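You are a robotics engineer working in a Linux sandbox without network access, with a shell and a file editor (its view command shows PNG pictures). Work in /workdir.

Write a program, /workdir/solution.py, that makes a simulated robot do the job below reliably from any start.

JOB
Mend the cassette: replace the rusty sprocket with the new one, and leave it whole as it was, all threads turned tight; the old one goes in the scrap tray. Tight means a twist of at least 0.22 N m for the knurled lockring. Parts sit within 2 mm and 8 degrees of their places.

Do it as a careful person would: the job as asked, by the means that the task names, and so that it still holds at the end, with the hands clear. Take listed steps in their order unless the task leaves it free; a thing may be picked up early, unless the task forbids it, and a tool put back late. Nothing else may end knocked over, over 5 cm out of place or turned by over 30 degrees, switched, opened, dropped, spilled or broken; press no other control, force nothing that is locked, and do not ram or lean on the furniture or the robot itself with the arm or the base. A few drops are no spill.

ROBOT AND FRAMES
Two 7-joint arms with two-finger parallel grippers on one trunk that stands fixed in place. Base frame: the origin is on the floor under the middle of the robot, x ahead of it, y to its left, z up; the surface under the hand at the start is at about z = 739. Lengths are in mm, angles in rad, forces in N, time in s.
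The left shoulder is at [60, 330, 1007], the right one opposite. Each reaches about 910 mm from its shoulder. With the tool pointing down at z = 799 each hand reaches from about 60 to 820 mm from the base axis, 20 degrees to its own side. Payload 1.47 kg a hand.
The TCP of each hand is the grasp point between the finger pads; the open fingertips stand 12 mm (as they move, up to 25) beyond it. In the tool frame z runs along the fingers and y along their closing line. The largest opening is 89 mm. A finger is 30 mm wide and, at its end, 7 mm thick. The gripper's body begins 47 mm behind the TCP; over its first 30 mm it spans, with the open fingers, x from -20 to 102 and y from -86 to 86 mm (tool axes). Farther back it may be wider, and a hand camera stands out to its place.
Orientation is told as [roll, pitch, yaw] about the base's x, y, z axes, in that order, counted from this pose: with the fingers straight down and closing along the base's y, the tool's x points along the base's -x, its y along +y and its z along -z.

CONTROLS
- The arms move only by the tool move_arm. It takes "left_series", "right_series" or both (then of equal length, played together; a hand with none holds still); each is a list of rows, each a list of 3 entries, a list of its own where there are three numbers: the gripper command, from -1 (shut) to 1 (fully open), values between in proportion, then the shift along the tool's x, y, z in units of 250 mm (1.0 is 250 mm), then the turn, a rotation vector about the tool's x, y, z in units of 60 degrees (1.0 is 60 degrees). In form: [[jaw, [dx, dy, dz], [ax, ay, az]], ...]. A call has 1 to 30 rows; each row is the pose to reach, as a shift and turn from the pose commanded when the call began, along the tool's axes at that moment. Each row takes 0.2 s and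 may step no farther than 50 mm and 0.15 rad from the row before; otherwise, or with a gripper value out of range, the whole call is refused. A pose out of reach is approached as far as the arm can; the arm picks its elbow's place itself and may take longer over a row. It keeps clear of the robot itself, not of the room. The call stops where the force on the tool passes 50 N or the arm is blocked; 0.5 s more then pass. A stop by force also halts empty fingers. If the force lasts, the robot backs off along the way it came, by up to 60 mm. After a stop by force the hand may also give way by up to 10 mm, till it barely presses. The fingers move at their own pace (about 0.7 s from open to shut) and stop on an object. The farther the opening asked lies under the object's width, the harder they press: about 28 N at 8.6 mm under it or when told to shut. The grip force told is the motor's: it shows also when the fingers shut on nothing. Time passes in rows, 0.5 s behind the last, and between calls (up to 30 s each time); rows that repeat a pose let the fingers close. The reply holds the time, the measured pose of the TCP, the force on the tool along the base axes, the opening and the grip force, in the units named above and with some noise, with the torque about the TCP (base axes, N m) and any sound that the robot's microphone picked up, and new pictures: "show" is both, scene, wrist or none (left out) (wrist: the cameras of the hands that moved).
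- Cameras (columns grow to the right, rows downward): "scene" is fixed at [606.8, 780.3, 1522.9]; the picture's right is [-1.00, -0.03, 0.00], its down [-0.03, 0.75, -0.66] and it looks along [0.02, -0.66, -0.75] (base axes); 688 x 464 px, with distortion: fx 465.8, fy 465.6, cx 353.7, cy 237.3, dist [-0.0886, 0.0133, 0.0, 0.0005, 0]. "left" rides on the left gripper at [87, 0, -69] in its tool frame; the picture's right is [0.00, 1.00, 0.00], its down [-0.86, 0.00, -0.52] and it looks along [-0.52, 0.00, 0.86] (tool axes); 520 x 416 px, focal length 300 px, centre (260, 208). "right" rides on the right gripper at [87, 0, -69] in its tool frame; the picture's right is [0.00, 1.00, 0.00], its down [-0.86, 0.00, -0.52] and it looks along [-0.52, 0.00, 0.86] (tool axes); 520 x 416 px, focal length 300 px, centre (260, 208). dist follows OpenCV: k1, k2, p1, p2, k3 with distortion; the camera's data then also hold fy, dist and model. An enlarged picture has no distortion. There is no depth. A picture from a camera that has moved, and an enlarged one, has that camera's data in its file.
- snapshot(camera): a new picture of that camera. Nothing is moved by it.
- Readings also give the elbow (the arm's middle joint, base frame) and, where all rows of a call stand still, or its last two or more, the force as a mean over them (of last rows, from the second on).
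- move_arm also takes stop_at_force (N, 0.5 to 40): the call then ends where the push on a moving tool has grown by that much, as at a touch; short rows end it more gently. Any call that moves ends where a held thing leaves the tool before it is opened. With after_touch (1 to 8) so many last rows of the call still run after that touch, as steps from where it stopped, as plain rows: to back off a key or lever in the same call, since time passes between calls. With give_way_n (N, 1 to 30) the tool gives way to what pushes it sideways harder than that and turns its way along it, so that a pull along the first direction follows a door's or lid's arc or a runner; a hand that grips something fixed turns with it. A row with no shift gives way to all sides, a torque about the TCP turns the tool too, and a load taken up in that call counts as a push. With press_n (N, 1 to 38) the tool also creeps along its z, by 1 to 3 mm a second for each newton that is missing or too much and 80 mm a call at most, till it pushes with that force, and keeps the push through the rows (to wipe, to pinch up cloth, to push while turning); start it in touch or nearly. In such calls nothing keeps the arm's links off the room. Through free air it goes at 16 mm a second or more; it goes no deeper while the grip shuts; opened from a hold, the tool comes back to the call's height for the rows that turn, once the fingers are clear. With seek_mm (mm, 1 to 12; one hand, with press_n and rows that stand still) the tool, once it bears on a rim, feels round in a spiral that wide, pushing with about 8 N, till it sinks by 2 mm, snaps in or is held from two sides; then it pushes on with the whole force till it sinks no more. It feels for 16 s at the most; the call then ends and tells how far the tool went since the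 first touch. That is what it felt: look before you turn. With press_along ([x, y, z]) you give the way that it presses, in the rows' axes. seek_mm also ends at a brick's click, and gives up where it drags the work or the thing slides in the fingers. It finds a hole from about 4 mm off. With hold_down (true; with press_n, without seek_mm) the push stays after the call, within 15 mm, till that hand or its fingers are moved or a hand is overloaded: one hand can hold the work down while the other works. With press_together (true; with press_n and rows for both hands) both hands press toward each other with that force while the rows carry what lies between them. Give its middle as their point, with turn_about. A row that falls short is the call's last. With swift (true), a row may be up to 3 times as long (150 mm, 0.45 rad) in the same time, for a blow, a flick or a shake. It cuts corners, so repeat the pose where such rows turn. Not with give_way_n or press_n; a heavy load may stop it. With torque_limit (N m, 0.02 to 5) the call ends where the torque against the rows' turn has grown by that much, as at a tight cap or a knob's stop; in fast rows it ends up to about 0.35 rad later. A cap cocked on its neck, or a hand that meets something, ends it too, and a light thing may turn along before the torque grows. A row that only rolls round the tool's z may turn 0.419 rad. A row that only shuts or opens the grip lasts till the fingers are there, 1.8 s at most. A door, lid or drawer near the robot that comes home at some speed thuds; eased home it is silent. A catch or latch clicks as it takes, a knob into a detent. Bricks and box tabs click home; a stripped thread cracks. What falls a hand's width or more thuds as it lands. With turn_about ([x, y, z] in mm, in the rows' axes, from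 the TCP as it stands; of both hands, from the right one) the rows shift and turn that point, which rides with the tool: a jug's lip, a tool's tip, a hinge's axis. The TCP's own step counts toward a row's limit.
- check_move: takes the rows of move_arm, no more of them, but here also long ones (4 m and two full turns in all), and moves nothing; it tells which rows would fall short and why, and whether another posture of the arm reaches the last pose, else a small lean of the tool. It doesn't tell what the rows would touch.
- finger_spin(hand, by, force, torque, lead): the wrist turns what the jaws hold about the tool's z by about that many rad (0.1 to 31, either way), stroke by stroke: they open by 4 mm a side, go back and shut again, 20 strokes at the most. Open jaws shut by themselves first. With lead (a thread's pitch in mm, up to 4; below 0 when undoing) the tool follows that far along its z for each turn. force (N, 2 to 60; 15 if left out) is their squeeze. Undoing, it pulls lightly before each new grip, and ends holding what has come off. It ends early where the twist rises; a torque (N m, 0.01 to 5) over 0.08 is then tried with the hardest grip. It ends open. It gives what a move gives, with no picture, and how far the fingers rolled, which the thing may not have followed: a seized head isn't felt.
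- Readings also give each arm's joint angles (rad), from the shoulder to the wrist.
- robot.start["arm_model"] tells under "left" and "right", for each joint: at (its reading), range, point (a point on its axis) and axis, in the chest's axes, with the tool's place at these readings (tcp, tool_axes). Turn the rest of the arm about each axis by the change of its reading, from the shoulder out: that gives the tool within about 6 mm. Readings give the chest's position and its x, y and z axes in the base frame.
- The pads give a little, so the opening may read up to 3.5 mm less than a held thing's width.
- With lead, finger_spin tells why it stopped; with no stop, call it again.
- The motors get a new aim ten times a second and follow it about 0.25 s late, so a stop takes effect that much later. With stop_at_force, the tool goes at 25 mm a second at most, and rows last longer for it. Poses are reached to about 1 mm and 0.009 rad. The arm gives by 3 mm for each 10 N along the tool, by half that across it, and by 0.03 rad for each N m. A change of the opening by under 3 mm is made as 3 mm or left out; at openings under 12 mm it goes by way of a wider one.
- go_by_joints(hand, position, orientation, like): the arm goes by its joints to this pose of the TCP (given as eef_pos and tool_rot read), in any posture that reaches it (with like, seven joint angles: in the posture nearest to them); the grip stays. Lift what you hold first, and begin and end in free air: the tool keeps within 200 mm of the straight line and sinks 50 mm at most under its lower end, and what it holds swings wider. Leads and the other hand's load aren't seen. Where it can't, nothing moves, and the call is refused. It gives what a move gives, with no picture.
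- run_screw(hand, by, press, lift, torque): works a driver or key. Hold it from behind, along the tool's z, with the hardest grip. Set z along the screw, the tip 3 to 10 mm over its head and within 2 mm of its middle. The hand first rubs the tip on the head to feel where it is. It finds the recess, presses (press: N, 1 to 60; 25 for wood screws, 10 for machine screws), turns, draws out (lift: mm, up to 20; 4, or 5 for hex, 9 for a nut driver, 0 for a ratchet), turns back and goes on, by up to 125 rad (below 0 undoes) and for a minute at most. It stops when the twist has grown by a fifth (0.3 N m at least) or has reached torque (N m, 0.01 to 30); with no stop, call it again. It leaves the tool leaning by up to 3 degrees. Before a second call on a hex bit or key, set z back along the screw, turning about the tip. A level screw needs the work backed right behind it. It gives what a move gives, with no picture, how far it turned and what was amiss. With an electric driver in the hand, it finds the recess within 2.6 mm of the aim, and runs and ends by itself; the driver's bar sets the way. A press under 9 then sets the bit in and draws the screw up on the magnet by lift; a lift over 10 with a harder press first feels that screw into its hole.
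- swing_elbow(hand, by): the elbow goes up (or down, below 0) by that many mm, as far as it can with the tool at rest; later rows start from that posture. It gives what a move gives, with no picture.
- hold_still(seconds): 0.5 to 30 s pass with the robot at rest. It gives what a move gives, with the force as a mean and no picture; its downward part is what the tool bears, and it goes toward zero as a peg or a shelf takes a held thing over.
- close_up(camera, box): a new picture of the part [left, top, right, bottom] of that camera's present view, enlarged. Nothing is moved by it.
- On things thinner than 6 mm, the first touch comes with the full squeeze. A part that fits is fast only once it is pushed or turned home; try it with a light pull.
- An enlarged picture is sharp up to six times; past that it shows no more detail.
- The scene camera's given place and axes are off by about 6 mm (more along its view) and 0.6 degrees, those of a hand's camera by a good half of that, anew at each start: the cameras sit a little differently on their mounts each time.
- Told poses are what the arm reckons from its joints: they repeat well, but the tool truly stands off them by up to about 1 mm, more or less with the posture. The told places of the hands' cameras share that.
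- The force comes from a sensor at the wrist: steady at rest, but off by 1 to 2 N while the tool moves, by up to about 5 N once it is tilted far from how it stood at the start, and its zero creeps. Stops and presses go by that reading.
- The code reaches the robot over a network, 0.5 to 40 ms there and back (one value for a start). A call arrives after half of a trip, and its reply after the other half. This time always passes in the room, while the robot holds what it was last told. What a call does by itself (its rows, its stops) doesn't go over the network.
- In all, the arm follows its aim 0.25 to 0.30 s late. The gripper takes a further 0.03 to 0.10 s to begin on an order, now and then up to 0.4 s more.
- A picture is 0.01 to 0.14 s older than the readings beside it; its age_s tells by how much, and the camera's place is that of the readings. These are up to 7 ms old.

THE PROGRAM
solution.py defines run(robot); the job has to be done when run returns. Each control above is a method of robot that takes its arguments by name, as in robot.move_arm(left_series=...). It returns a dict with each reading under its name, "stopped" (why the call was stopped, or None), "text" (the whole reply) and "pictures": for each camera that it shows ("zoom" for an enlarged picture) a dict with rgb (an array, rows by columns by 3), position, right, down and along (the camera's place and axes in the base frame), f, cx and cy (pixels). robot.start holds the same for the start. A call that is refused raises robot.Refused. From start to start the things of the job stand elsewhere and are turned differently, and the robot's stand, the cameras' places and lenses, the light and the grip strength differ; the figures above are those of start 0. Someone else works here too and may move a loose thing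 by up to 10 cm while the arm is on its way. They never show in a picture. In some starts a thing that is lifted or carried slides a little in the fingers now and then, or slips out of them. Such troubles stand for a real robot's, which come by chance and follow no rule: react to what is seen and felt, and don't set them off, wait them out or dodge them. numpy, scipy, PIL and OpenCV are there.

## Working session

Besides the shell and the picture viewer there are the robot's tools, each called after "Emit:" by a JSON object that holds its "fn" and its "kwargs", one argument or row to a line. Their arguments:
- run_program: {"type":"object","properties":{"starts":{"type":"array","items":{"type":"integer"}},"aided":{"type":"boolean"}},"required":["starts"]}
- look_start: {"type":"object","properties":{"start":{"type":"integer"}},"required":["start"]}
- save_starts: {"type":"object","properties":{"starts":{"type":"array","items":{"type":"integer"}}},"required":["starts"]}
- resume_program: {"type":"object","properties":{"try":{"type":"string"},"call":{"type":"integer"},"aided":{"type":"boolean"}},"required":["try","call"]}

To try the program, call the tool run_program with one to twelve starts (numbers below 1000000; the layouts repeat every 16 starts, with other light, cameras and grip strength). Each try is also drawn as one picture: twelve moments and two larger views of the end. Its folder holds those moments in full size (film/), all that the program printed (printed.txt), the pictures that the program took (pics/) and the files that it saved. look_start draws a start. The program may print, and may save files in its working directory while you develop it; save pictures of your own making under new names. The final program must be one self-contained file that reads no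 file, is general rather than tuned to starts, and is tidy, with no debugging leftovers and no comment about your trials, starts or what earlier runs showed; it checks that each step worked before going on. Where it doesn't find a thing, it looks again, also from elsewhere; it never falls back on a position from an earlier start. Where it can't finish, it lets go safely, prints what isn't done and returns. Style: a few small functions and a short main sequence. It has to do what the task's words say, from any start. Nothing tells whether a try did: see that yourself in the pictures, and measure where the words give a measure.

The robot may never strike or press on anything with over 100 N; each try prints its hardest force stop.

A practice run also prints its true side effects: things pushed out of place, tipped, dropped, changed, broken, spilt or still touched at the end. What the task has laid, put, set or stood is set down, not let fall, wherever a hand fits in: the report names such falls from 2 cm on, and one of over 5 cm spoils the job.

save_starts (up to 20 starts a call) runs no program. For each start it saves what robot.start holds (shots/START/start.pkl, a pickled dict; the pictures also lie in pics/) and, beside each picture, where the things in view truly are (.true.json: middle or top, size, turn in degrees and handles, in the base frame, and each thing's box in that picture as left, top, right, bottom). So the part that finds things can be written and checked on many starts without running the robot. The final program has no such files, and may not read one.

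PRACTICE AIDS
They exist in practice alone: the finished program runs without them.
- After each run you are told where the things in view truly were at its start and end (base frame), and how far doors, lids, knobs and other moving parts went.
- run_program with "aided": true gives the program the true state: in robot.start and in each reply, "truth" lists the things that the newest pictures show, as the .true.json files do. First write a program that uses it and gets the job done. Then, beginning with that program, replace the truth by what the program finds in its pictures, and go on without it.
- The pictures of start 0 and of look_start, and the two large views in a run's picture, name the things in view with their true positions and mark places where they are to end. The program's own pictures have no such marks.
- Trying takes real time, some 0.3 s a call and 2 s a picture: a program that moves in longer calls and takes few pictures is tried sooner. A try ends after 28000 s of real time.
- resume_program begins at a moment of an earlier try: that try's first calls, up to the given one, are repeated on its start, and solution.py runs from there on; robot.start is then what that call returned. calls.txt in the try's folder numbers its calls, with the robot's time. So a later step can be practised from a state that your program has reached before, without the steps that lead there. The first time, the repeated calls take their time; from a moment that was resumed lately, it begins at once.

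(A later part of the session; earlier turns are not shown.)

```bash
cd /workdir && grep -n '246.8\|245.3' runs/024_start0/calls.txt | cut -c1-700; sed -n "218p" runs/024_start0/log.txt; sed -n "391,460p" runs/024_start0/log.txt | sed 's/stops so far: 1, the hardest at 57 N//' | cut -c1-200
```

```text
160:160 245.3 s move_arm
161:161 246.8 s move_arm
245:245 365.9 s move_arm
      t=246.8 [588.9 173.7 767. ] yaw=90.1 w=17.3 [1.  0.6 3.8] Tz=-0.02 [ 0.   0.6 -1.1] {'stop_at_force': 3} stops so far: 1, the hardest at 57 N | stopped in row 6 : the force on the tool passed its limit at 57 N (the readings are from after the stop)
STATE 9 lower spacer mount t=435.8
      t=437.1 [734.6 105.  878.7] yaw=56.4 w=88.8 [-0.5  0.2 -0.1] Tz=0.0 [ 0.2  1.1 -1.7]  
      t=438.9 [587.3 173.7 878.5] yaw=90.1 w=88.8 [-0.2  0.3  0.1] Tz=-0.01 [-0.1  0.4 -1.2]  
      t=440.2 [587.7 173.3 805.8] yaw=90.0 w=88.8 [-0.4  0.2  0.1] Tz=0.0 [-0.   0.5 -1.1]  
   picture 46
sight lower spacer 0.98 [588.09 174.19 737.75] [-0.11  0.33 -0.65] -90.28 0.22
      t=441.7 [588.4 173.8 767.3] yaw=89.9 w=44.5 [-0.5  0.3  0.1] Tz=0.0 [-0.   0.6 -1.1]  
      t=444.2 [588.7 173.6 762.3] yaw=90.0 w=44.5 [-0.6  0.3  0.6] Tz=0.0 [-0.   0.6 -1.1] {'stop_at_force': 3}  | stopped in row 10 : F
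      t=445.2 [588.3 173.6 762.4] yaw=90.0 w=44.5 [0.6 0.3 1.9] Tz=0.0 [-0.   0.6 -1.1]  
depth [ 0.21 -0.59  0.48]
      t=446.7 [588.2 173.4 762.9] yaw=89.8 w=38.7 [-1.3  0.4  3.1] Tz=0.0 [-0.   0.6 -1.1]  
grasped lower spacer 40.64 [-0.74  0.16 25.15] [-1.3  0.4  3.1]
      t=447.9 [587.8 174.1 878.5] yaw=89.9 w=38.7 [0.  0.5 0. ] Tz=-0.01 [-0.1  0.4 -1.2]  
      t=450.1 [728.7 106.6 896.2] yaw=89.9 w=38.7 [-0.2  0.5 -0.2] Tz=-0.01 [ 0.2  1.1 -1.2]  
      t=452.1 [728.6 106.8 895. ] yaw=89.9 w=38.7 [-0.2  0.4  0. ] Tz=-0.01 [ 0.2  1.  -1.2]  
   picture 47
stand 0.55 0.55 [734.4  104.79 738.64] -100.81
   picture 48
held lower spacer 0.9 [-0.51  0.25 24.46] [ 0.23  0.09 -0.7 ] [-0.04 -0.44  0.  ]
      t=453.9 [733.7 104.4 856.9] yaw=89.9 w=0.0 [-0.4  0.3  0.1] Tz=-0.01 [ 0.2  1.1 -1.2]   | stopped in row 4 : the held thing left the tool
MISHAP lower spacer the part slipped out of the fingers
      t=454.8 [733.8 104.6 856.8] yaw=89.9 w=9.9 [-0.4  0.4  0.2] Tz=-0.01 [ 0.2  1.1 -1.2]  
      t=456.0 [733.3 104.3 878.9] yaw=89.8 w=9.9 [-0.4  0.3  0.1] Tz=-0.01 [ 0.2  1.1 -1.2]  
STATE 10 lower spacer mount t=456.0
      t=457.4 [729.3 106.3 895.5] yaw=79.1 w=88.8 [-0.4  0.4  0. ] Tz=-0.01 [ 0.2  1.1 -1.4]  
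   picture 49
sight lower spacer 0.57 [735.13 105.96 822.86] [ 0.73  1.17 -4.54] -100.8 4.6
      t=458.6 [726.3 107.5 896.1] yaw=79.2 w=45.1 [-0.4  0.4  0.1] Tz=-0.01 [ 0.3  1.1 -1.3]  
      t=461.4 [735.8 104.6 853.9] yaw=79.2 w=45.1 [-0.3  0.2 -0.1] Tz=-0.01 [ 0.3  1.2 -1.3] {'stop_at_force': 4} 
      t=462.5 [735.5 104.3 853.2] yaw=79.2 w=45.1 [-0.3  0.3  0.1] Tz=-0.01 [ 0.3  1.2 -1.3]  
      t=463.5 [734.6 104.5 853.5] yaw=79.2 w=45.1 [-0.2  0.6 -0.1] Tz=-0.01 [ 0.3  1.2 -1.3]  
      t=466.2 [734.8 104.  842.8] yaw=79.2 w=45.1 [-0.3  0.4  0. ] Tz=0.0 [ 0.3  1.2 -1.3] {'stop_at_force': 3} 
      t=467.2 [734.8 103.9 842.9] yaw=79.2 w=45.1 [-0.3  0.4  0.1] Tz=-0.01 [ 0.3  1.2 -1.3]  
depth [-0.   -0.15 -4.05]
      t=468.4 [734.7 103.7 843.6] yaw=79.2 w=39.2 [-1.1  0.7  2.2] Tz=0.0 [ 0.3  1.2 -1.3]  
grasped lower spacer 41.16 [-0.66 -0.06 20.86] [-1.1  0.7  2.2]
      t=469.9 [734.4 103.7 854.1] yaw=79.2 w=39.2 [-0.3  0.2 -0.3] Tz=-0.01 [ 0.3  1.2 -1.3] {'stop_at_force': 10} 
      t=471.3 [729.1 107.  894.7] yaw=90.1 w=39.2 [-0.4  0.4 -0.3] Tz=0.0 [ 0.2  1.1 -1.2]  
   picture 50
stand 0.61 0.6 [734.47 104.89 738.64] -100.82
   picture 51
held lower spacer 0.32 [ 3.38  3.93 20.36] [ 4.03  3.99 -0.5 ] [ 0.11  1.9  -0.  ]
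held lower spacer 0.42 [-1.35  2.73 19.42] [-0.69  2.79 -1.44] [-1.47 18.19  0.22]
      t=473.4 [729.8 104.5 880. ] yaw=90.2 w=39.2 [-0.2  0.4  0.1] Tz=-0.01 [ 0.3  1.2 -1.2]  left hand out of reach, approached as far as the arm can: row 2 (row 2: the arm is stretched; short by 16.
      t=474.1 [728.7 104.4 879. ] yaw=90.2 w=39.2 [-0.4  0.4 -0.2] Tz=0.0 [ 0.3  1.2 -1.2]  left hand out of reach, approached as far as the arm can: row 1 (row 1: the arm is stretched; short by 4.0 m
      t=474.9 [728.7 104.5 879.3] yaw=90.2 w=39.2 [-0.2  0.4 -0.1] Tz=-0.01 [ 0.3  1.2 -1.2]  left hand out of reach, approached as far as the arm can: row 1 (row 1: the arm is stretched; short by 4.0
      t=475.7 [727.3 104.1 878.5] yaw=90.2 w=39.2 [-0.1  0.3 -0.4] Tz=-0.01 [ 0.4  1.2 -1.2]  left hand out of reach, approached as far as the arm can: row 1 (row 1: the arm is stretched; short by 3.0
      t=476.4 [725.8 103.5 876.6] yaw=89.7 w=39.2 [-0.2  0.3 -0.1] Tz=-0.01 [ 0.4  1.2 -1.2]  left hand out of reach, approached as far as the arm can: row 1 (row 1: the arm is stretched; short by 4.0
      t=477.2 [724.9 103.4 876.5] yaw=89.7 w=39.2 [-0.1  0.4 -0.2] Tz=-0.01 [ 0.4  1.2 -1.2]  left hand out of reach, approached as far as the arm can: row 1 (row 1: the arm is stretched; short by 5.0
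      t=477.9 [724.5 103.6 875.5] yaw=89.7 w=39.2 [-0.1  0.4 -0.3] Tz=0.0 [ 0.4  1.2 -1.1]  left hand out of reach, approached as far as the arm can: row 1 (row 1: the arm is stretched; short by 3.0 m
MISHAP lower spacer the hand does not get to where it has to be
      t=479.8 [564.8 131.  980.4] yaw=90.5 w=39.2 [-0.4  0.7  0.1] Tz=0.01 [-0.3  0.2 -1.5]  
      t=481.0 [566.3 131.2 980.2] yaw=90.5 w=39.2 [-0.2  0.3 -0.2] Tz=0.01 [-0.3  0.2 -1.5]  
   picture 52
spot -80.0 12.0 62.39
      t=482.2 [486.2  93.2 878.8] yaw=90.4 w=39.2 [-0.2  0.4 -0.1] Tz=0.0 [-0.   0.2 -1. ]  
      t=483.6 [485.5  92.4 806.8] yaw=90.3 w=39.2 [-0.1  0.3  0. ] Tz=0.0 [ 0.   0.3 -0.9]  
      t=489.1 [486.   92.7 762.9] yaw=90.3 w=39.2 [-0.3  0.6  0.4] Tz=-0.01 [ 0.1  0.4 -0.8] {'stop_at_force': 3}  | stopped in row 25 : F
released lower spacer [483.3   94.12 743.48] 4.83
      t=490.1 [486.   92.7 762.8] yaw=90.3 w=48.0 [-0.2  0.5  0.1] Tz=0.0 [ 0.1  0.4 -0.8]  
      t=491.0 [486.   92.7 762.8] yaw=90.3 w=56.8 [-0.3  0.6  0.1] Tz=0.0 [ 0.1  0.4 -0.8]  
      t=492.6 [486.   92.6 879.4] yaw=90.3 w=56.8 [-0.4  0.3 -0.1] Tz=-0.01 [-0.   0.2 -1. ]  
STATE 11 lower spacer mount t=492.6
      t=493.9 [483.2 144.9 980.6] yaw=90.1 w=88.8 [-0.5  0.2  0.2] Tz=0.02 [-0.2 -0.1 -1.6]  
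      t=495.1 [483.4 145.3 980.4] yaw=90.1 w=88.8 [-0.3  0.3 -0.1] Tz=0.01 [-0.2 -0.1 -1.6]  
   picture 53
scan 0.85 [485.4   92.04 740.65]
      t=496.5 [486.2  93.1 878.8] yaw=90.0 w=88.8 [-0.1  0.5  0.3] Tz=-0.01 [-0.   0.2 -1. ]  
      t=497.8 [485.1  92.  808.3] yaw=89.9 w=88.8 [-0.3  0.4  0. ] Tz=0.0 [ 0.   0.3 -0.9]  
   picture 54
```

```bash
cd /workdir && n=$(grep -n 'MISHAP' runs/024_start3/log.txt | head -1 | cut -d: -f1); sed -n "$((n-16)),$((n+75))p" runs/024_start3/log.txt | cut -c1-200
```

```text
      t=163.8 [687.1  69.5 855.9] yaw=-35.2 w=40.2 [-0.4  0.1  2.2] Tz=-0.01 [0.6 0.9 2.8]  
      t=165.4 [687.1  69.5 855.9] yaw=-35.3 w=40.2 [ 0.1  0.  -0.6] Tz=0.02 [0.6 0.9 2.8] {'stop_at_force': 4} stopped in row 5 : F
      t=166.5 [687.2  69.5 856. ] yaw=-35.3 w=47.2 [-0.1  0.2 -0.2] Tz=-0.01 [0.6 0.9 2.8]  
      t=168.5 [687.2  69.6 855.9] yaw=167.1 w=47.2 [-0.3  0.2 -0.1] Tz=-0.01 [0.4 0.9 0.2]  
      t=170.5 [687.1  69.6 856.3] yaw=9.8 w=47.2 [-0.4  0.2 -0.1] Tz=-0.02 [ 0.1  0.9 -2.4]  
      t=171.7 [687.4  69.9 855.2] yaw=10.1 w=47.2 [ 0.1  0.4 -0.3] Tz=-0.02 [ 0.1  0.9 -2.4]  
      t=172.7 [687.6  68.3 855.6] yaw=10.2 w=47.2 [ 0.   0.2 -0.2] Tz=-0.02 [ 0.1  0.9 -2.4]  
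      t=173.7 [687.5  69.7 855.5] yaw=9.6 w=47.2 [ 0.1  0.1 -0.2] Tz=-0.01 [ 0.1  0.9 -2.4]  
      t=174.9 [687.6  69.3 855.7] yaw=9.6 w=39.9 [ 0.1  0.1 -0.1] Tz=-0.01 [ 0.1  0.9 -2.4]  
      t=177.5 [687.3  69.3 856.2] yaw=167.4 w=39.9 [-0.5 -0.4 -0.2] Tz=-0.03 [0.4 0.9 0.2]  
      t=180.1 [687.7  69.3 856.5] yaw=-35.1 w=39.9 [-0.3  0.3  2.2] Tz=-0.02 [0.6 0.9 2.8]  
      t=182.0 [687.2  68.9 864.3] yaw=-35.3 w=39.9 [-0.1  0.  -0.6] Tz=-0.02 [0.6 0.9 2.8] {'stop_at_force': 4} 
unscrewed 3
      t=182.8 [687.2  68.8 864.6] yaw=-35.3 w=39.9 [ 0.   0.1 -0.2] Tz=-0.02 [0.6 0.9 2.8] {'stop_at_force': 10} 
      t=183.8 [687.2  69.9 879.2] yaw=-35.3 w=39.9 [-0.3  0.3 -0.4] Tz=-0.02 [0.6 0.9 2.8]  
      t=187.3 [607.5  61.5 879.2] yaw=-152.4 w=0.0 [ 0.2  0.2 -0.4] Tz=-0.01 [0.5 0.6 0.9]  heard: thud | stopped in row 15 : the held thing left the tool
MISHAP lockring the part slipped out of the fingers
      t=188.3 [607.3  61.4 879.1] yaw=-152.4 w=10.1 [ 0.1  0.2 -0.1] Tz=-0.01 [0.5 0.6 0.9]  
      t=189.5 [607.3  61.4 879. ] yaw=-152.4 w=10.1 [ 0.1  0.2 -0.2] Tz=-0.01 [0.5 0.6 0.9]  
STATE 2 lockring park t=189.5
      t=193.1 [517.8 103.9 975.9] yaw=89.7 w=10.1 [-0.1  0.  -0.6] Tz=-0.02 [ 0.1  0.  -1.5]  
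      t=194.3 [518.2 103.6 976.1] yaw=89.8 w=10.1 [-0.1  0.2 -0.5] Tz=-0.02 [ 0.1  0.  -1.5]  
   picture 19
spot 6.0 22.0 62.33
      t=195.5 [608.6 113.2 976.6] yaw=89.7 w=88.9 [ 0.3 -0.1 -0.4] Tz=-0.03 [ 0.1  0.3 -1.5]  
      t=196.7 [608.  112.9 976.5] yaw=89.7 w=88.9 [ 0.   0.  -0.5] Tz=-0.02 [ 0.1  0.3 -1.5]  
   picture 20
scan 0.86 [588.59  15.15 736.69]
      t=199.3 [589.1  14.8 879.4] yaw=22.3 w=88.9 [0.  0.2 0. ] Tz=0.0 [ 0.4  0.6 -2.1]  
      t=200.5 [589.   15.  879.4] yaw=22.5 w=88.9 [-0.1  0.4 -0.1] Tz=0.0 [ 0.3  0.6 -2.1]  
   picture 21
sight lockring 0.75 [588.05  14.6  733.88] [-0.54 -0.56 -2.81] 0.01 2.73
      t=202.3 [588.2  14.2 879.2] yaw=22.5 w=45.1 [-0.2  0.3 -0.1] Tz=-0.01 [ 0.4  0.6 -2.1]  
      t=208.1 [588.4  14.4 776. ] yaw=22.5 w=45.1 [-0.3  0.1 -0.2] Tz=-0.01 [ 0.4  0.7 -2.1] {'stop_at_force': 4} 
      t=209.2 [588.4  14.4 776.2] yaw=22.5 w=45.1 [-0.3  0.2 -0.2] Tz=-0.01 [ 0.4  0.7 -2.1]  
      t=211.2 [587.8  14.5 762.3] yaw=22.5 w=45.1 [ 0.   0.1 -0.1] Tz=0.0 [ 0.4  0.8 -2.1] {'stop_at_force': 3} 
      t=212.4 [587.9  14.5 762.8] yaw=22.5 w=45.1 [-0.1  0.3 -0.3] Tz=0.0 [ 0.4  0.8 -2.1]  
depth [-0.15 -0.1   0.27]
      t=214.0 [587.9  14.5 762.8] yaw=22.5 w=39.9 [ 0.   0.3 -0.4] Tz=0.0 [ 0.4  0.8 -2.1]  
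grasped lockring 40.23 [-0.18 -0.03 28.92] [ 0.   0.3 -0.4]
      t=215.1 [587.7  15.3 878.8] yaw=22.5 w=39.9 [-0.2  0.2 -0.9] Tz=0.0 [ 0.4  0.6 -2.1]  
      t=217.5 [524.6  74.4 879. ] yaw=90.1 w=39.9 [ 0.   0.2 -0.7] Tz=-0.01 [ 0.4  0.3 -1. ]  
      t=218.9 [524.2  74.2 802.9] yaw=89.9 w=39.9 [-0.4  0.2 -0.4] Tz=0.0 [ 0.5  0.4 -1.1]  
   picture 22
held lockring 0.54 [-0.72  0.25 30.05] [-0.54  0.27  1.13] [ 0.2   0.26 -0.08]
      t=220.5 [524.9  73.4 769.1] yaw=89.9 w=39.5 [ 0.1  0.  -0.5] Tz=0.0 [ 0.5  0.5 -1. ]  
      t=222.6 [524.9  73.2 762.8] yaw=89.9 w=39.5 [-0.2  0.  -0.2] Tz=0.0 [ 0.5  0.5 -1. ] {'stop_at_force': 3} stopped in row 8 : F
released lockring [524.56  74.13 732.76] -1.93
      t=223.6 [524.9  73.2 762.8] yaw=89.9 w=48.6 [-0.2  0.  -0.3] Tz=0.0 [ 0.5  0.5 -1. ]  
STATE 3 12 tooth sprocket park t=223.6
      t=224.8 [525.   74.4 879.1] yaw=89.9 w=88.9 [-0.4  0.4 -0.4] Tz=0.0 [ 0.5  0.3 -1.1]  
      t=226.1 [687.8  70.  894.7] yaw=89.9 w=88.9 [-0.4 -0.1 -0.1] Tz=-0.01 [ 0.4  0.8 -1.2]  
      t=227.3 [687.9  69.4 894.6] yaw=89.9 w=88.9 [-0.1  0.3 -0.5] Tz=-0.01 [ 0.4  0.8 -1.2]  
   picture 23
stand 0.58 0.58 [687.61  69.31 734.71] -101.14
      t=229.2 [687.5  69.6 852.3] yaw=78.7 w=56.7 [ 0.1  0.  -0.4] Tz=-0.01 [ 0.4  0.9 -1.3]  
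      t=230.6 [687.6  69.6 845.2] yaw=78.8 w=56.7 [ 0.1  0.  -0.4] Tz=0.0 [ 0.4  0.9 -1.3] {'stop_at_force': 3} 
      t=231.7 [687.7  69.5 845.5] yaw=78.8 w=56.7 [ 0.1  0.1 -0.1] Tz=0.0 [ 0.4  0.9 -1.3]  
depth [ 0.09  0.19 -0.34]
      t=233.3 [687.6  69.5 845.5] yaw=78.8 w=50.8 [ 0.   0.  -0.1] Tz=0.0 [ 0.4  0.9 -1.3]  
grasped 12 tooth sprocket 51.21 [ 0.14 -0.11 20.05] [ 0.   0.  -0.1]
      t=234.7 [688.   69.6 855.3] yaw=78.8 w=50.8 [-0.5  0.4 -0.3] Tz=-0.01 [ 0.4  0.9 -1.3] {'stop_at_force': 10} 
      t=235.6 [687.4  69.8 878.3] yaw=78.8 w=50.8 [ 0.   0.  -0.1] Tz=-0.01 [ 0.3  0.9 -1.3]  
      t=238.3 [496.8  86.6 878.9] yaw=157.7 w=50.8 [ 0.2 -0.1  0.1] Tz=0.0 [0.6 0.2 0.1]  
      t=239.7 [496.7  85.7 801. ] yaw=157.6 w=50.8 [ 0.2  0.1 -0.6] Tz=0.0 [0.6 0.4 0.1]  
   picture 24
sight lockring 0.74 [525.74  74.54 733.04] [1.18 0.41 0.29] 67.42 2.46
      t=240.8 [496.5  85.9 878.6] yaw=157.6 w=50.8 [ 0.5  0.1 -0.8] Tz=-0.01 [0.6 0.2 0.1]  
      t=243.2 [525.8  74.5 879.4] yaw=89.8 w=50.8 [-0.1  0.1 -0.5] Tz=0.0 [ 0.5  0.3 -1.1]  
      t=244.6 [525.6  74.8 810.6] yaw=90.0 w=50.8 [-0.2  0.1 -0.3] Tz=0.0 [ 0.5  0.4 -1.1]  
   picture 25
held 12 tooth sprocket 0.78 [ 0.29  0.07 19.34] [ 0.15  0.18 -0.71] [ 0.14  0.08 -0.02]
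      t=246.2 [525.9  75.2 766.4] yaw=90.0 w=50.8 [-0.1  0.2 -0.4] Tz=0.0 [ 0.5  0.5 -1.1]  
      t=248.4 [526.2  75.  761.7] yaw=90.0 w=50.8 [-0.4  0.4  0.1] Tz=0.01 [ 0.5  0.5 -1.1] {'stop_at_force': 3} stopped in row 8 : F
released 12 tooth sprocket [526.03  74.71 742.36] 7.67
      t=249.4 [526.2  74.9 761.6] yaw=90.0 w=59.8 [-0.3  0.3  0. ] Tz=0.01 [ 0.5  0.5 -1.1]  
STATE 4 upper spacer park t=249.4
      t=251.4 [518.7 104.1 976.1] yaw=90.1 w=59.8 [ 0.2  0.  -0.5] Tz=-0.03 [ 0.2  0.  -1.5]  
   picture 26
spot 30.0 -66.0 63.54
      t=253.8 [688.   70.1 895.7] yaw=90.1 w=88.9 [-0.2 -0.1 -0.5] Tz=0.0 [ 0.4  0.8 -1.2]  
      t=255.8 [688.   70.  894.5] yaw=90.0 w=88.9 [ 0.   0.1 -0.1] Tz=0.0 [ 0.4  0.8 -1.2]  
   picture 27
stand 0.63 0.62 [687.24  69.32 734.71] -101.17
      t=257.6 [686.9  69.3 852.1] yaw=79.0 w=45.8 [ 0.   0.1 -0.4] Tz=0.0 [ 0.4  0.9 -1.4]  
      t=260.5 [687.5  69.4 845.6] yaw=79.0 w=45.8 [-0.2  0.4  0.3] Tz=0.0 [ 0.4  0.9 -1.4] {'stop_at_force': 3} stopped in row 11 : F
      t=261.5 [687.6  69.4 845.6] yaw=79.0 w=45.8 [-0.3  0.4  1.4] Tz=0.0 [ 0.4  0.9 -1.4]  
depth [ 0.36  0.08 -0.67]
      t=263.2 [687.4  69.4 846.3] yaw=79.0 w=40.2 [-0.2  0.2  2. ] Tz=-0.01 [ 0.4  0.9 -1.4]  
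grasped upper spacer 40.53 [ 0.06  0.14 24.05] [-0.2  0.2  2. ]
      t=264.8 [687.2  69.6 857.3] yaw=79.0 w=40.2 [ 0.  -0.1 -0.8] Tz=-0.01 [ 0.4  0.9 -1.4] {'stop_at_force': 10} 
      t=265.7 [687.3  69.1 879.2] yaw=79.0 w=40.2 [-0.5 -0.1 -0.2] Tz=-0.01 [ 0.4  0.8 -1.4]  
```

```bash
cd /workdir && cat pm.py tmp/v.py; n=$(grep -n 'MISHAP' runs/024_start3/log.txt | sed -n 2p | cut -d: -f1); sed -n "$((n-50)),$((n+22))p" runs/024_start3/log.txt | cut -c1-200
```

```text
import sys, pickle, cv2, numpy as np
out,nc,sc,R=sys.argv[1],int(sys.argv[2]),float(sys.argv[3]),sys.argv[4]
ims=[]
for n in sys.argv[5:]:
    i=cv2.resize(pickle.load(open(f'{R}/{n}.pkl','rb'))['pic']['rgb'][...,::-1].copy(),None,fx=sc,fy=sc,interpolation=cv2.INTER_AREA); cv2.putText(i,n,(3,14),0,.45,(0,255,255),1); ims.append(i)
H=max(i.shape[0] for i in ims); W=max(i.shape[1] for i in ims); M=np.zeros(((len(ims)+nc-1)//nc*H,nc*W,3),np.uint8)
for k,i in enumerate(ims): M[k//nc*H:k//nc*H+i.shape[0],k%nc*W:k%nc*W+i.shape[1]]=i
cv2.imwrite(out,M)
import pickle, sys, time, json, glob
for f in ('a_head','b_shapes','c_vision'): exec(open(f'/workdir/src/{f}.py').read())
np.set_printoptions(precision=2, suppress=True, linewidth=200)
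def mount_of(d): return Pose(np.array(d[:3],float), turn(d[3:]))
def draw(pic, view, shape, pose, sc=1.5, lab='', gam=.7):
    I=cv2.resize(pic['rgb'][...,::-1].copy(),None,fx=sc,fy=sc,interpolation=cv2.INTER_CUBIC)
    I=(255*(I/255)**gam).astype(np.uint8)
    if pose is not None:
        for u in view.outline(shape,pose)[1]:
            i,j=int(u[1]*sc),int(u[0]*sc); I[i,j]=(255,255,0)
    cv2.putText(I,lab,(3,14),0,.45,(0,255,255),1)
    return I
def sheet(ims,nc,out='tmp/a.png'):
    H=max(i.shape[0] for i in ims); W=max(i.shape[1] for i in ims); M=np.zeros(((len(ims)+nc-1)//nc*H,nc*W,3),np.uint8)
    for k,i in enumerate(ims): M[k//nc*H:k//nc*H+i.shape[0],k%nc*W:k%nc*W+i.shape[1]]=i
    cv2.imwrite(out,M)
def full(n=6, lift=.4):
    s=bare_stand(); z=FIRST_SEAT
    L=[sprocket(14,z),spacer(z+SPROCKET),sprocket(13,z+PITCH),spacer(z+PITCH+SPROCKET),sprocket(12,z+2*PITCH),lockring(90.2+lift)]
    for l in L[:n]: s=s+l
    return s
def load(run,i):
    d=pickle.load(open(f'{run}/v{i:03d}.pkl','rb')); d['view']=View(d['pic'],Pose(*d['mount']),d['scale']); d['tool']=Pose(*d['tool']); return d
import re
def entries(run, key):
    "yield (picture index, numbers, line) for log lines starting with key"
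    pic=0
    for l in open(f'{run}/log.txt'):
        if l.startswith('   picture'): pic=int(l.split()[1])
        elif l.startswith(key): yield pic,[float(x) for x in re.findall(r'-?\d+\.\d*',l)],l.strip()
      t=695.6 [687.7  69.7 852.1] yaw=167.7 w=40.2 [ 0.1  0.3 -0.2] Tz=0.0 [0.4 0.9 0.2] {'torque_limit': 0.12} 
      t=699.0 [688.1  69.7 852.1] yaw=10.0 w=40.2 [-0.2  1.   1.2] Tz=0.02 [ 0.1  0.9 -2.4] {'torque_limit': 0.12} 
      t=700.0 [687.5  69.4 851.9] yaw=10.1 w=47.6 [ 0.4  0.  -0.4] Tz=0.0 [ 0.1  0.9 -2.4]  
      t=702.0 [687.4  70.1 852. ] yaw=167.8 w=47.6 [0.7 0.3 0.1] Tz=-0.01 [0.4 0.9 0.2]  
      t=704.2 [687.6  69.6 851.8] yaw=-34.7 w=47.6 [ 0.2 -0.2 -0.5] Tz=0.0 [0.6 0.9 2.8]  
      t=705.4 [686.7  69.5 849.7] yaw=-34.8 w=47.9 [0.1 0.3 2. ] Tz=0.0 [0.6 0.9 2.8]  
      t=706.4 [686.2  69.2 851.1] yaw=-35.3 w=47.6 [ 0.3 -0.1 -0.7] Tz=0.0 [0.6 0.9 2.8]  
      t=707.4 [687.4  70.2 852.2] yaw=-35.3 w=47.6 [ 0.2  0.2 -0.2] Tz=-0.01 [0.6 0.9 2.8]  
      t=708.4 [688.   69.5 852.9] yaw=-34.7 w=47.6 [ 0.4  0.  -0.6] Tz=0.0 [0.6 0.9 2.8]  
      t=709.9 [688.1  69.3 853.1] yaw=-34.7 w=39.2 [ 0.3  0.  -0.5] Tz=0.01 [0.6 0.9 2.8]  
      t=710.7 [688.1  69.3 853.1] yaw=-34.7 w=39.2 [0.  0.2 1.4] Tz=0.01 [0.6 0.9 2.8]  
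      t=714.5 [688.1  68.9 852.8] yaw=167.7 w=39.2 [0.3 0.  1.9] Tz=-0.01 [0.4 0.9 0.2] {'torque_limit': 0.12} 
      t=717.9 [688.5  69.  852.7] yaw=10.4 w=39.2 [1.  0.5 2.1] Tz=0.0 [ 0.1  0.9 -2.4] {'torque_limit': 0.12} 
      t=718.9 [687.4  68.8 851.6] yaw=10.3 w=47.6 [ 0.3  0.2 -0.7] Tz=0.0 [ 0.1  0.9 -2.4]  
      t=720.1 [687.5  68.7 851.7] yaw=78.0 w=47.6 [ 0.6  0.3 -0.8] Tz=0.0 [ 0.2  0.9 -1.3]  
      t=721.4 [687.7  69.3 851.8] yaw=145.6 w=47.6 [ 0.2  0.4 -0.7] Tz=0.01 [ 0.3  0.9 -0.2]  
      t=722.6 [686.5  69.7 850. ] yaw=145.4 w=47.6 [ 0.5 -0.8  2.1] Tz=-0.01 [ 0.3  0.9 -0.2]  
      t=723.5 [687.2  70.2 850.6] yaw=145.5 w=47.6 [ 0.4  0.3 -0.6] Tz=0.0 [ 0.3  0.9 -0.2]  
      t=724.5 [687.3  69.  852.5] yaw=145.4 w=47.6 [ 0.3  0.3 -0.4] Tz=0.0 [ 0.3  0.9 -0.2]  
      t=726.1 [687.3  69.1 852.6] yaw=145.5 w=40.2 [ 0.2  0.4 -0.5] Tz=0.0 [ 0.3  0.9 -0.2]  
      t=728.1 [687.3  68.9 852.6] yaw=132.5 w=40.2 [ 0.4  0.2 -0.7] Tz=0.0 [ 0.3  0.9 -0.4]  
      t=730.0 [687.6  69.3 852.6] yaw=119.5 w=40.2 [ 0.3  0.3 -0.2] Tz=0.01 [ 0.3  0.9 -0.6]  
      t=732.0 [687.6  69.5 852.7] yaw=106.8 w=40.2 [ 0.1  0.1 -0.6] Tz=0.0 [ 0.3  0.9 -0.8]  
      t=734.0 [687.3  68.8 852.7] yaw=94.3 w=40.2 [ 0.4  0.4 -0.6] Tz=0.0 [ 0.3  0.9 -1. ]  
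      t=736.0 [687.6  69.3 852.7] yaw=81.6 w=40.2 [ 0.1 -0.1 -0.5] Tz=0.01 [ 0.2  0.9 -1.2]  
      t=738.0 [687.7  69.3 852.8] yaw=69.1 w=40.2 [ 0.7  0.  -0.6] Tz=0.0 [ 0.2  0.9 -1.4]  
      t=740.0 [687.4  68.8 852.7] yaw=56.6 w=40.2 [ 0.3  0.3 -0.6] Tz=0.0 [ 0.2  0.9 -1.6]  
      t=742.0 [687.6  68.9 852.7] yaw=43.8 w=40.2 [ 0.3 -0.1 -0.5] Tz=0.0 [ 0.2  0.9 -1.8]  
      t=744.0 [687.5  68.9 852.7] yaw=31.0 w=40.2 [ 0.2 -0.1 -0.4] Tz=0.01 [ 0.2  0.9 -2.1]  
      t=746.0 [687.3  69.  852.7] yaw=18.7 w=40.2 [ 0.2  0.  -0.4] Tz=0.01 [ 0.1  0.9 -2.3]  
      t=747.9 [687.3  69.  852.7] yaw=6.2 w=40.2 [ 0.4  0.1 -0.6] Tz=0.0 [ 0.1  0.9 -2.5]  
      t=749.9 [687.6  69.1 852.7] yaw=-6.5 w=40.2 [ 0.3  0.3 -0.6] Tz=0.01 [ 0.1  0.9 -2.7]  
      t=751.9 [687.5  69.3 852.7] yaw=-18.8 w=40.2 [ 0.5  0.4 -0.6] Tz=0.01 [ 0.1  1.  -2.9]  
      t=753.9 [687.5  69.1 852.7] yaw=-31.7 w=40.2 [ 0.4  0.3 -0.5] Tz=0.0 [ 0.   1.  -3.1]  
      t=755.9 [686.9  70.7 852.3] yaw=-43.1 w=40.2 [ 0.2  0.4 -0.7] Tz=0.0 [-0.2  1.5 -3.1]  
      t=756.9 [687.   71.9 852.2] yaw=-43.7 w=40.2 [ 0.2  0.2 -0.5] Tz=0.01 [-0.2  1.5 -3.1]  left hand out of reach, approached as far as the arm can: row 2 (row 2: joint 7 at its end (1 is at the sh
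      t=757.9 [686.3  73.6 852.4] yaw=-43.7 w=40.2 [-0.3 -0.7  1.5] Tz=0.0 [-0.2  1.5 -3.1]  left hand out of reach, approached as far as the arm can: row 2 (row 2: joint 7 at its end (1 is at the sho
      t=758.9 [686.4  76.1 852.3] yaw=-43.7 w=40.2 [ 0.3 -0.2  2.3] Tz=0.0 [-0.2  1.5 -3.1]  left hand out of reach, approached as far as the arm can: row 2 (row 2: joint 7 at its end (1 is at the sho
      t=759.8 [686.4  76.9 852.3] yaw=-43.8 w=40.2 [-1.2 -1.7  2.3] Tz=-0.01 [-0.2  1.5 -3.1]  left hand out of reach, approached as far as the arm can: row 2 (row 2: joint 7 at its end (1 is at the s
      t=760.8 [685.2  78.1 852.4] yaw=-44.2 w=40.2 [-1.8 -3.4  3.2] Tz=-0.01 [-0.2  1.5 -3.1]  left hand out of reach, approached as far as the arm can: row 2 (row 2: joint 7 at its end (1 is at the s
tight 7 19 0.01 0.0
      t=762.2 [685.   78.2 852.3] yaw=-44.2 w=47.6 [ 0.2  0.1 -0.7] Tz=0.0 [-0.2  1.5 -3.1]  
      t=763.0 [685.1  78.2 852.4] yaw=-44.2 w=47.6 [ 0.2  0.  -0.8] Tz=0.0 [-0.2  1.5 -3.1]  left hand out of reach, approached as far as the arm can: row 1 (row 1: joint 7 at its end (1 is at the sho
      t=763.8 [685.   78.2 852.4] yaw=-44.2 w=47.6 [ 0.2  0.2 -0.7] Tz=0.0 [-0.2  1.5 -3.1]  left hand out of reach, approached as far as the arm can: row 1 (row 1: joint 7 at its end (1 is at the sho
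      t=764.6 [685.   78.2 852.4] yaw=-44.2 w=47.6 [ 0.3  0.1 -0.7] Tz=0.0 [-0.2  1.5 -3.1]  left hand out of reach, approached as far as the arm can: row 1 (row 1: joint 7 at its end (1 is at the sho
      t=765.4 [685.   78.2 852.4] yaw=-44.2 w=47.6 [ 0.3  0.3 -0.7] Tz=0.0 [-0.2  1.5 -3.1]  left hand out of reach, approached as far as the arm can: row 1 (row 1: joint 7 at its end (1 is at the sho
      t=766.2 [685.   78.2 852.4] yaw=-44.2 w=47.6 [ 0.2  0.1 -0.7] Tz=0.0 [-0.2  1.5 -3.1]  left hand out of reach, approached as far as the arm can: row 1 (row 1: joint 7 at its end (1 is at the sho
      t=767.0 [685.   78.2 852.4] yaw=-44.2 w=47.6 [ 0.2  0.1 -0.7] Tz=0.0 [-0.2  1.5 -3.1]  left hand out of reach, approached as far as the arm can: row 1 (row 1: joint 7 at its end (1 is at the sho
      t=767.8 [685.   78.2 852.4] yaw=-44.2 w=47.6 [ 0.2  0.2 -0.7] Tz=0.0 [-0.2  1.5 -3.1]  left hand out of reach, approached as far as the arm can: row 1 (row 1: joint 7 at its end (1 is at the sho
      t=768.5 [685.   78.2 852.4] yaw=-44.2 w=47.6 [ 0.3  0.3 -0.7] Tz=0.0 [-0.2  1.5 -3.1]  left hand out of reach, approached as far as the arm can: row 1 (row 1: joint 7 at its end (1 is at the sho
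MISHAP lockring the hand does not get to where it has to be
      t=769.5 [685.1  79.8 863.9] yaw=-43.7 w=47.6 [ 0.   0.1 -0.3] Tz=0.0 [-0.2  1.5 -3.1]  left hand out of reach, approached as far as the arm can: row 1 (row 1: joint 7 at its end (1 is at the sho
      t=770.3 [685.3  80.2 863.7] yaw=-43.6 w=47.6 [ 0.4  0.2 -0.3] Tz=0.0 [-0.2  1.5 -3.1]  left hand out of reach, approached as far as the arm can: row 1 (row 1: joint 7 at its end (1 is at the sho
      t=774.3 [518.5 103.9 977.1] yaw=90.0 w=47.6 [ 0.5  0.  -0.8] Tz=-0.05 [-0.8  1.6 -0.4]  
      t=775.5 [519.  104.1 977.2] yaw=89.9 w=47.6 [ 0.4  0.2 -0.9] Tz=-0.04 [-0.8  1.6 -0.4]  
   picture 55
spot 8.0 0.0 93.58
      t=776.9 [526.2  52.2 879.6] yaw=89.7 w=47.6 [ 0.1  0.4 -0.8] Tz=0.01 [-0.5  1.5 -0.3]  
      t=778.3 [526.5  52.7 803.8] yaw=89.8 w=47.6 [ 0.6  0.1 -0.6] Tz=0.0 [-0.5  1.6 -0.3]  
      t=784.0 [526.   52.7 757.6] yaw=89.8 w=47.6 [ 0.3  0.4 -0.2] Tz=0.0 [-0.5  1.6 -0.3] {'stop_at_force': 3} stopped in row 26 : F
released lockring [526.33  52.48 729.26] -5.43
      t=785.0 [526.   52.7 757.5] yaw=89.8 w=56.7 [ 0.7  0.4 -0.7] Tz=0.0 [-0.5  1.6 -0.3]  
      t=786.0 [526.1  52.7 757.6] yaw=89.8 w=65.5 [ 0.5  0.4 -0.6] Tz=0.0 [-0.5  1.6 -0.3]  
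      t=787.6 [525.7  52.1 878.7] yaw=89.8 w=65.5 [ 0.7  0.  -0.9] Tz=-0.01 [-0.5  1.5 -0.3]  
STATE 14 lockring mount t=787.6
      t=788.8 [526.1 103.6 976.7] yaw=89.8 w=88.9 [ 0.1  0.  -0.7] Tz=-0.03 [-0.8  1.6 -0.4]  
      t=789.9 [526.9 104.2 976.7] yaw=89.9 w=88.9 [ 0.5 -0.1 -0.8] Tz=-0.04 [-0.8  1.6 -0.4]  
   picture 56
scan 0.37 [661.87  69.98 750.69]
      t=792.3 [662.4  70.5 879.1] yaw=89.8 w=88.9 [ 0.4  0.5 -0.3] Tz=0.0 [-0.3  1.4 -0.6]  
      t=794.3 [662.3  70.4 879.1] yaw=89.8 w=88.9 [ 0.4  0.3 -0.3] Tz=0.0 [-0.3  1.4 -0.6]  
   picture 57
sight lockring 0.14 [648.35  62.79 750.49] [-13.52  -7.19  -0.2 ] -0.02 3.28
```

```bash
cd /workdir && python3 pm.py tmp/a.png 3 0.8 runs/024_start3 v021 v022 v024 v054 v057 v056 && python3 pm.py tmp/b.png 3 0.8 runs/024_start0 v029 v049 v051
```

```text
(no output)
```

View /workdir/tmp/a.png

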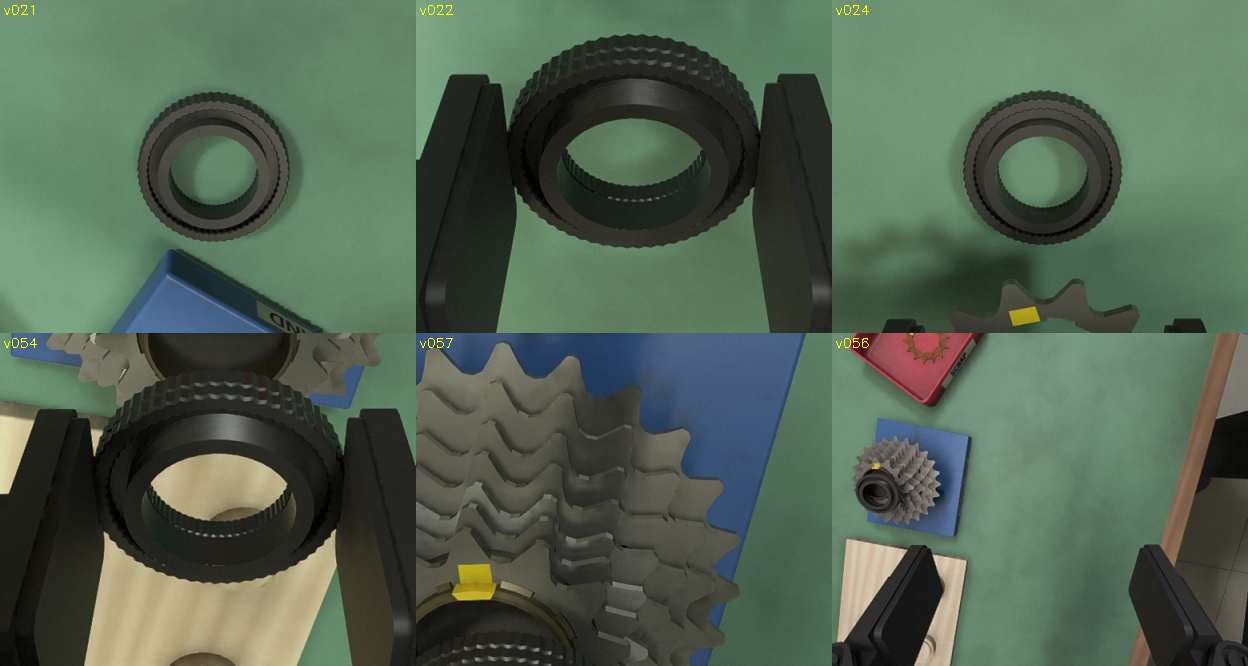

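View /workdir/tmp/b.png

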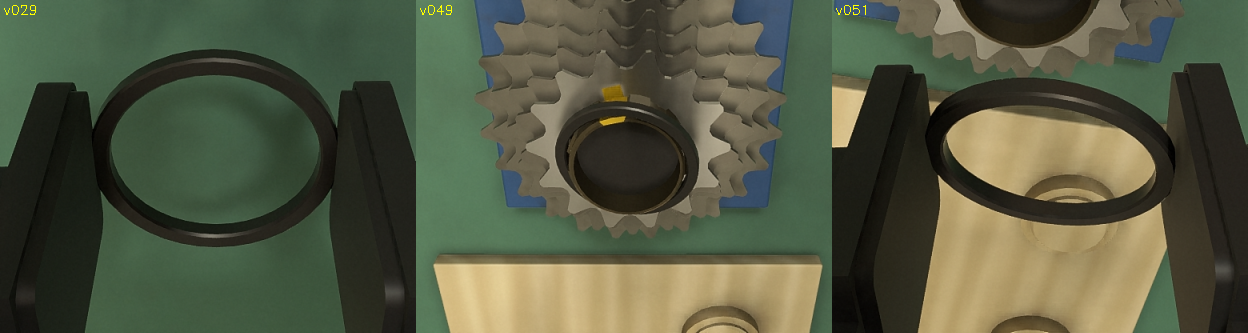

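```bash
cd /workdir && n=$(grep -n 'MISHAP' runs/024_start1/log.txt | head -1 | cut -d: -f1); sed -n "$((n-10)),$((n+22))p" runs/024_start1/log.txt | cut -c1-220; echo; ./lg 024_start4 | grep -A9 -B3 MISHAP; grep -h -B3 'left the tool' runs/024_start4/log.txt | cut -c1-200
```

```text
      t=300.7 [692.7  75.9 835.8] yaw=81.3 w=64.0 [ 0.2  0.1 -0.3] Tz=0.0 [ 0.3  0.9 -1.3]  
      t=301.7 [693.6  75.3 836.8] yaw=81.3 w=64.0 [ 0.1 -0.2 -0.6] Tz=0.0 [ 0.3  0.9 -1.3]  
      t=303.0 [693.8  75.4 830.2] yaw=81.3 w=64.0 [ 0.3 -0.2 -0.4] Tz=0.0 [ 0.3  0.9 -1.3] {'stop_at_force': 3} 
      t=304.2 [692.9  75.9 829.1] yaw=81.3 w=64.0 [ 0.3 -0.1 -0.4] Tz=0.0 [ 0.3  0.9 -1.3]  
      t=305.1 [694.   75.2 830.4] yaw=81.3 w=64.0 [ 0.1 -0.1 -0.7] Tz=0.0 [ 0.3  0.9 -1.3]  
      t=306.1 [693.   75.6 829.5] yaw=81.3 w=64.0 [ 0.3  0.1 -0.6] Tz=0.0 [ 0.3  0.9 -1.3]  
depth [-0.32  0.52 -0.22]
      t=307.6 [693.4  75.3 829.6] yaw=81.3 w=58.3 [ 1.8  2.  -0.7] Tz=-0.04 [ 0.3  0.9 -1.3]  
grasped rusty sprocket 59.26 [ 0.18  0.14 18.96] [ 1.8  2.  -0.7]
      t=309.1 [693.5  75.5 832.6] yaw=81.3 w=58.3 [ 0.9  0.8 -1.1] Tz=-0.03 [ 0.3  0.9 -1.3] {'stop_at_force': 10} stopped in row 5 : F
MISHAP rusty sprocket the rusty sprocket is stuck on the hub
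      t=310.1 [693.4  74.8 832.7] yaw=81.3 w=67.6 [ 0.1  0.1 -0.7] Tz=0.0 [ 0.3  0.9 -1.3]  
      t=311.2 [692.9  74.7 874.1] yaw=81.3 w=67.6 [ 0.1 -0.1 -0.6] Tz=0.0 [ 0.3  0.9 -1.3]  
STATE 7 rusty sprocket scrap t=311.2
      t=312.6 [693.6  75.3 889. ] yaw=89.8 w=88.3 [ 0.3  0.1 -0.5] Tz=0.0 [ 0.3  0.9 -1.1]  
   picture 34
stand 0.59 0.59 [693.35  75.25 730.29] -98.77
      t=314.5 [693.5  75.5 835.8] yaw=81.3 w=64.4 [ 0.2  0.2 -0.3] Tz=0.0 [ 0.3  0.9 -1.3]  
      t=315.9 [693.2  75.7 829.4] yaw=81.3 w=64.4 [-0.1  0.3 -0.4] Tz=0.0 [ 0.3  0.9 -1.3] {'stop_at_force': 3} 
      t=317.0 [693.2  75.6 829.5] yaw=81.3 w=64.4 [ 0.1  0.1 -0.4] Tz=0.0 [ 0.3  0.9 -1.3]  
depth [-0.15  0.35 -0.22]
      t=318.5 [693.7  75.5 829.7] yaw=81.3 w=58.3 [0.  0.3 1.9] Tz=0.0 [ 0.3  0.9 -1.2]  
grasped rusty sprocket 59.26 [ 0.36  0.31 19.06] [0.  0.3 1.9]
      t=320.4 [693.4  75.4 848.3] yaw=81.3 w=58.3 [ 0.2  0.1 -0.8] Tz=-0.01 [ 0.3  0.9 -1.3] {'stop_at_force': 10} 
      t=321.3 [693.6  75.6 873.7] yaw=81.3 w=58.3 [-0.2  0.1 -0.2] Tz=-0.01 [ 0.3  0.9 -1.3]  
      t=323.6 [ 635.3 -162.8  871.8] yaw=139.1 w=58.0 [ 0.1  0.2 -1. ] Tz=-0.01 [0.7 1.1 0. ]  
      t=325.0 [ 636.2 -162.9  816.3] yaw=139.1 w=57.6 [ 0.1  0.  -0.6] Tz=0.0 [0.7 1.1 0. ]  
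   picture 35
tray [0.9  0.86 0.83 0.79 0.78 0.79 0.8  0.8  0.77] 12.0
      t=328.4 [ 635.7 -162.7  774.2] yaw=139.1 w=57.6 [ 0.4  0.  -0.6] Tz=-0.01 [0.7 1.2 0. ] {'stop_at_force': 3} 
      t=333.2 [ 636.3 -162.7  758.1] yaw=139.0 w=57.6 [ 0.6 -0.2  0.4] Tz=0.01 [0.7 1.2 0. ] {'stop_at_force': 3} stopped in row 22 : F
released rusty sprocket [ 639.36 -165.66  739.52] 9.21
      t=334.2 [ 636.2 -162.7  757.9] yaw=139.0 w=66.9 [ 0.3  0.  -0.5] Tz=0.0 [0.7 1.2 0. ]  

sight lower spacer 0.96 [488.46  31.28 731.84] [-0.34 -0.39 -0.23] -89.99 0.21
depth [ 0.14 -0.08 -0.22]
grasped lower spacer 40.53 [ 0.02  0.54 24.36] [ 0.3 -0.3  2.4]
MISHAP lower spacer the part slipped out of the fingers
STATE 9 lower spacer mount t=375.5
scan 0.78 [529.24  76.21 734.29]
sight lower spacer 0.96 [528.42  75.57 732.7 ] [-0.81 -0.64 -1.59] -0.01 1.06
depth [ 0.28 -0.07 -1.38]
grasped lower spacer 41.38 [ 0.5   0.36 23.6 ] [ 0.5 -0.2  2. ]
stand 0.53 0.51 [635.06 166.84 732.29] -80.8
held lower spacer 0.87 [ 0.24  0.09 24.07] [-0.27 -0.27  0.48] [ 0.02 -0.26  0.  ]
gap lower spacer 0.6 [-0.03 -0.09  0.26] 125.83
released lower spacer [635.03 166.74 811.73] 79.44
--
sight upper spacer 0.96 [478.73 214.66 731.84] [0.09 0.37 0.2 ] -90.55 0.25
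depth [ 0.57 -0.46 -0.32]
grasped upper spacer 40.53 [-0.47 -0.23 24.56] [-0.9  0.   3. ]
MISHAP upper spacer the part slipped out of the fingers
STATE 12 upper spacer mount t=455.0
scan 0.77 [476.66 214.94 734.29]
sight upper spacer 0.96 [476.62 214.9  732.53] [-0.05 -0.04 -1.76] -0.0 0.61
depth [ 0.58  0.7  -1.11]
grasped upper spacer 40.75 [ 0.74 -0.34 23.67] [0.9 0.7 2.4]
stand 0.47 0.44 [634.42 166.96 732.29] -80.8
held upper spacer 0.86 [ 0.2   0.78 24.22] [-0.54  1.12  0.55] [-0.03 -0.45  0.  ]
gap upper spacer 0.6 [-0.25  0.02  4.64] -144.62
gap upper spacer 1.1 [-0.1  -0.    0.14] -145.02
      t=370.9 [489.   31.3 756.2] yaw=90.0 w=38.5 [ 0.3 -0.3  2.4] Tz=0.02 [ 0.7  0.5 -1. ]  
grasped lower spacer 40.53 [ 0.02  0.54 24.36] [ 0.3 -0.3  2.4]
      t=372.2 [488.1  31.4 871.9] yaw=90.0 w=38.5 [ 0.1 -0.2 -0.6] Tz=0.01 [ 0.6  0.3 -1. ]  
      t=373.5 [561.9  99.8 880.7] yaw=90.2 w=0.0 [ 0.   0.1 -0.3] Tz=0.02 [ 0.5  0.4 -1.2]  stopped in row 3 : the held thing left the tool
--
depth [ 0.57 -0.46 -0.32]
      t=451.7 [478.5 214.2 756.4] yaw=89.2 w=38.5 [-0.9  0.   3. ] Tz=0.02 [ 0.4  0.3 -1.4]  
grasped upper spacer 40.53 [-0.47 -0.23 24.56] [-0.9  0.   3. ]
      t=452.9 [477.9 214.5 871.6] yaw=89.1 w=0.0 [-0.2 -0.2 -0.3] Tz=0.03 [ 0.4  0.  -1.3]  stopped in row 3 : the held thing left the tool
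```

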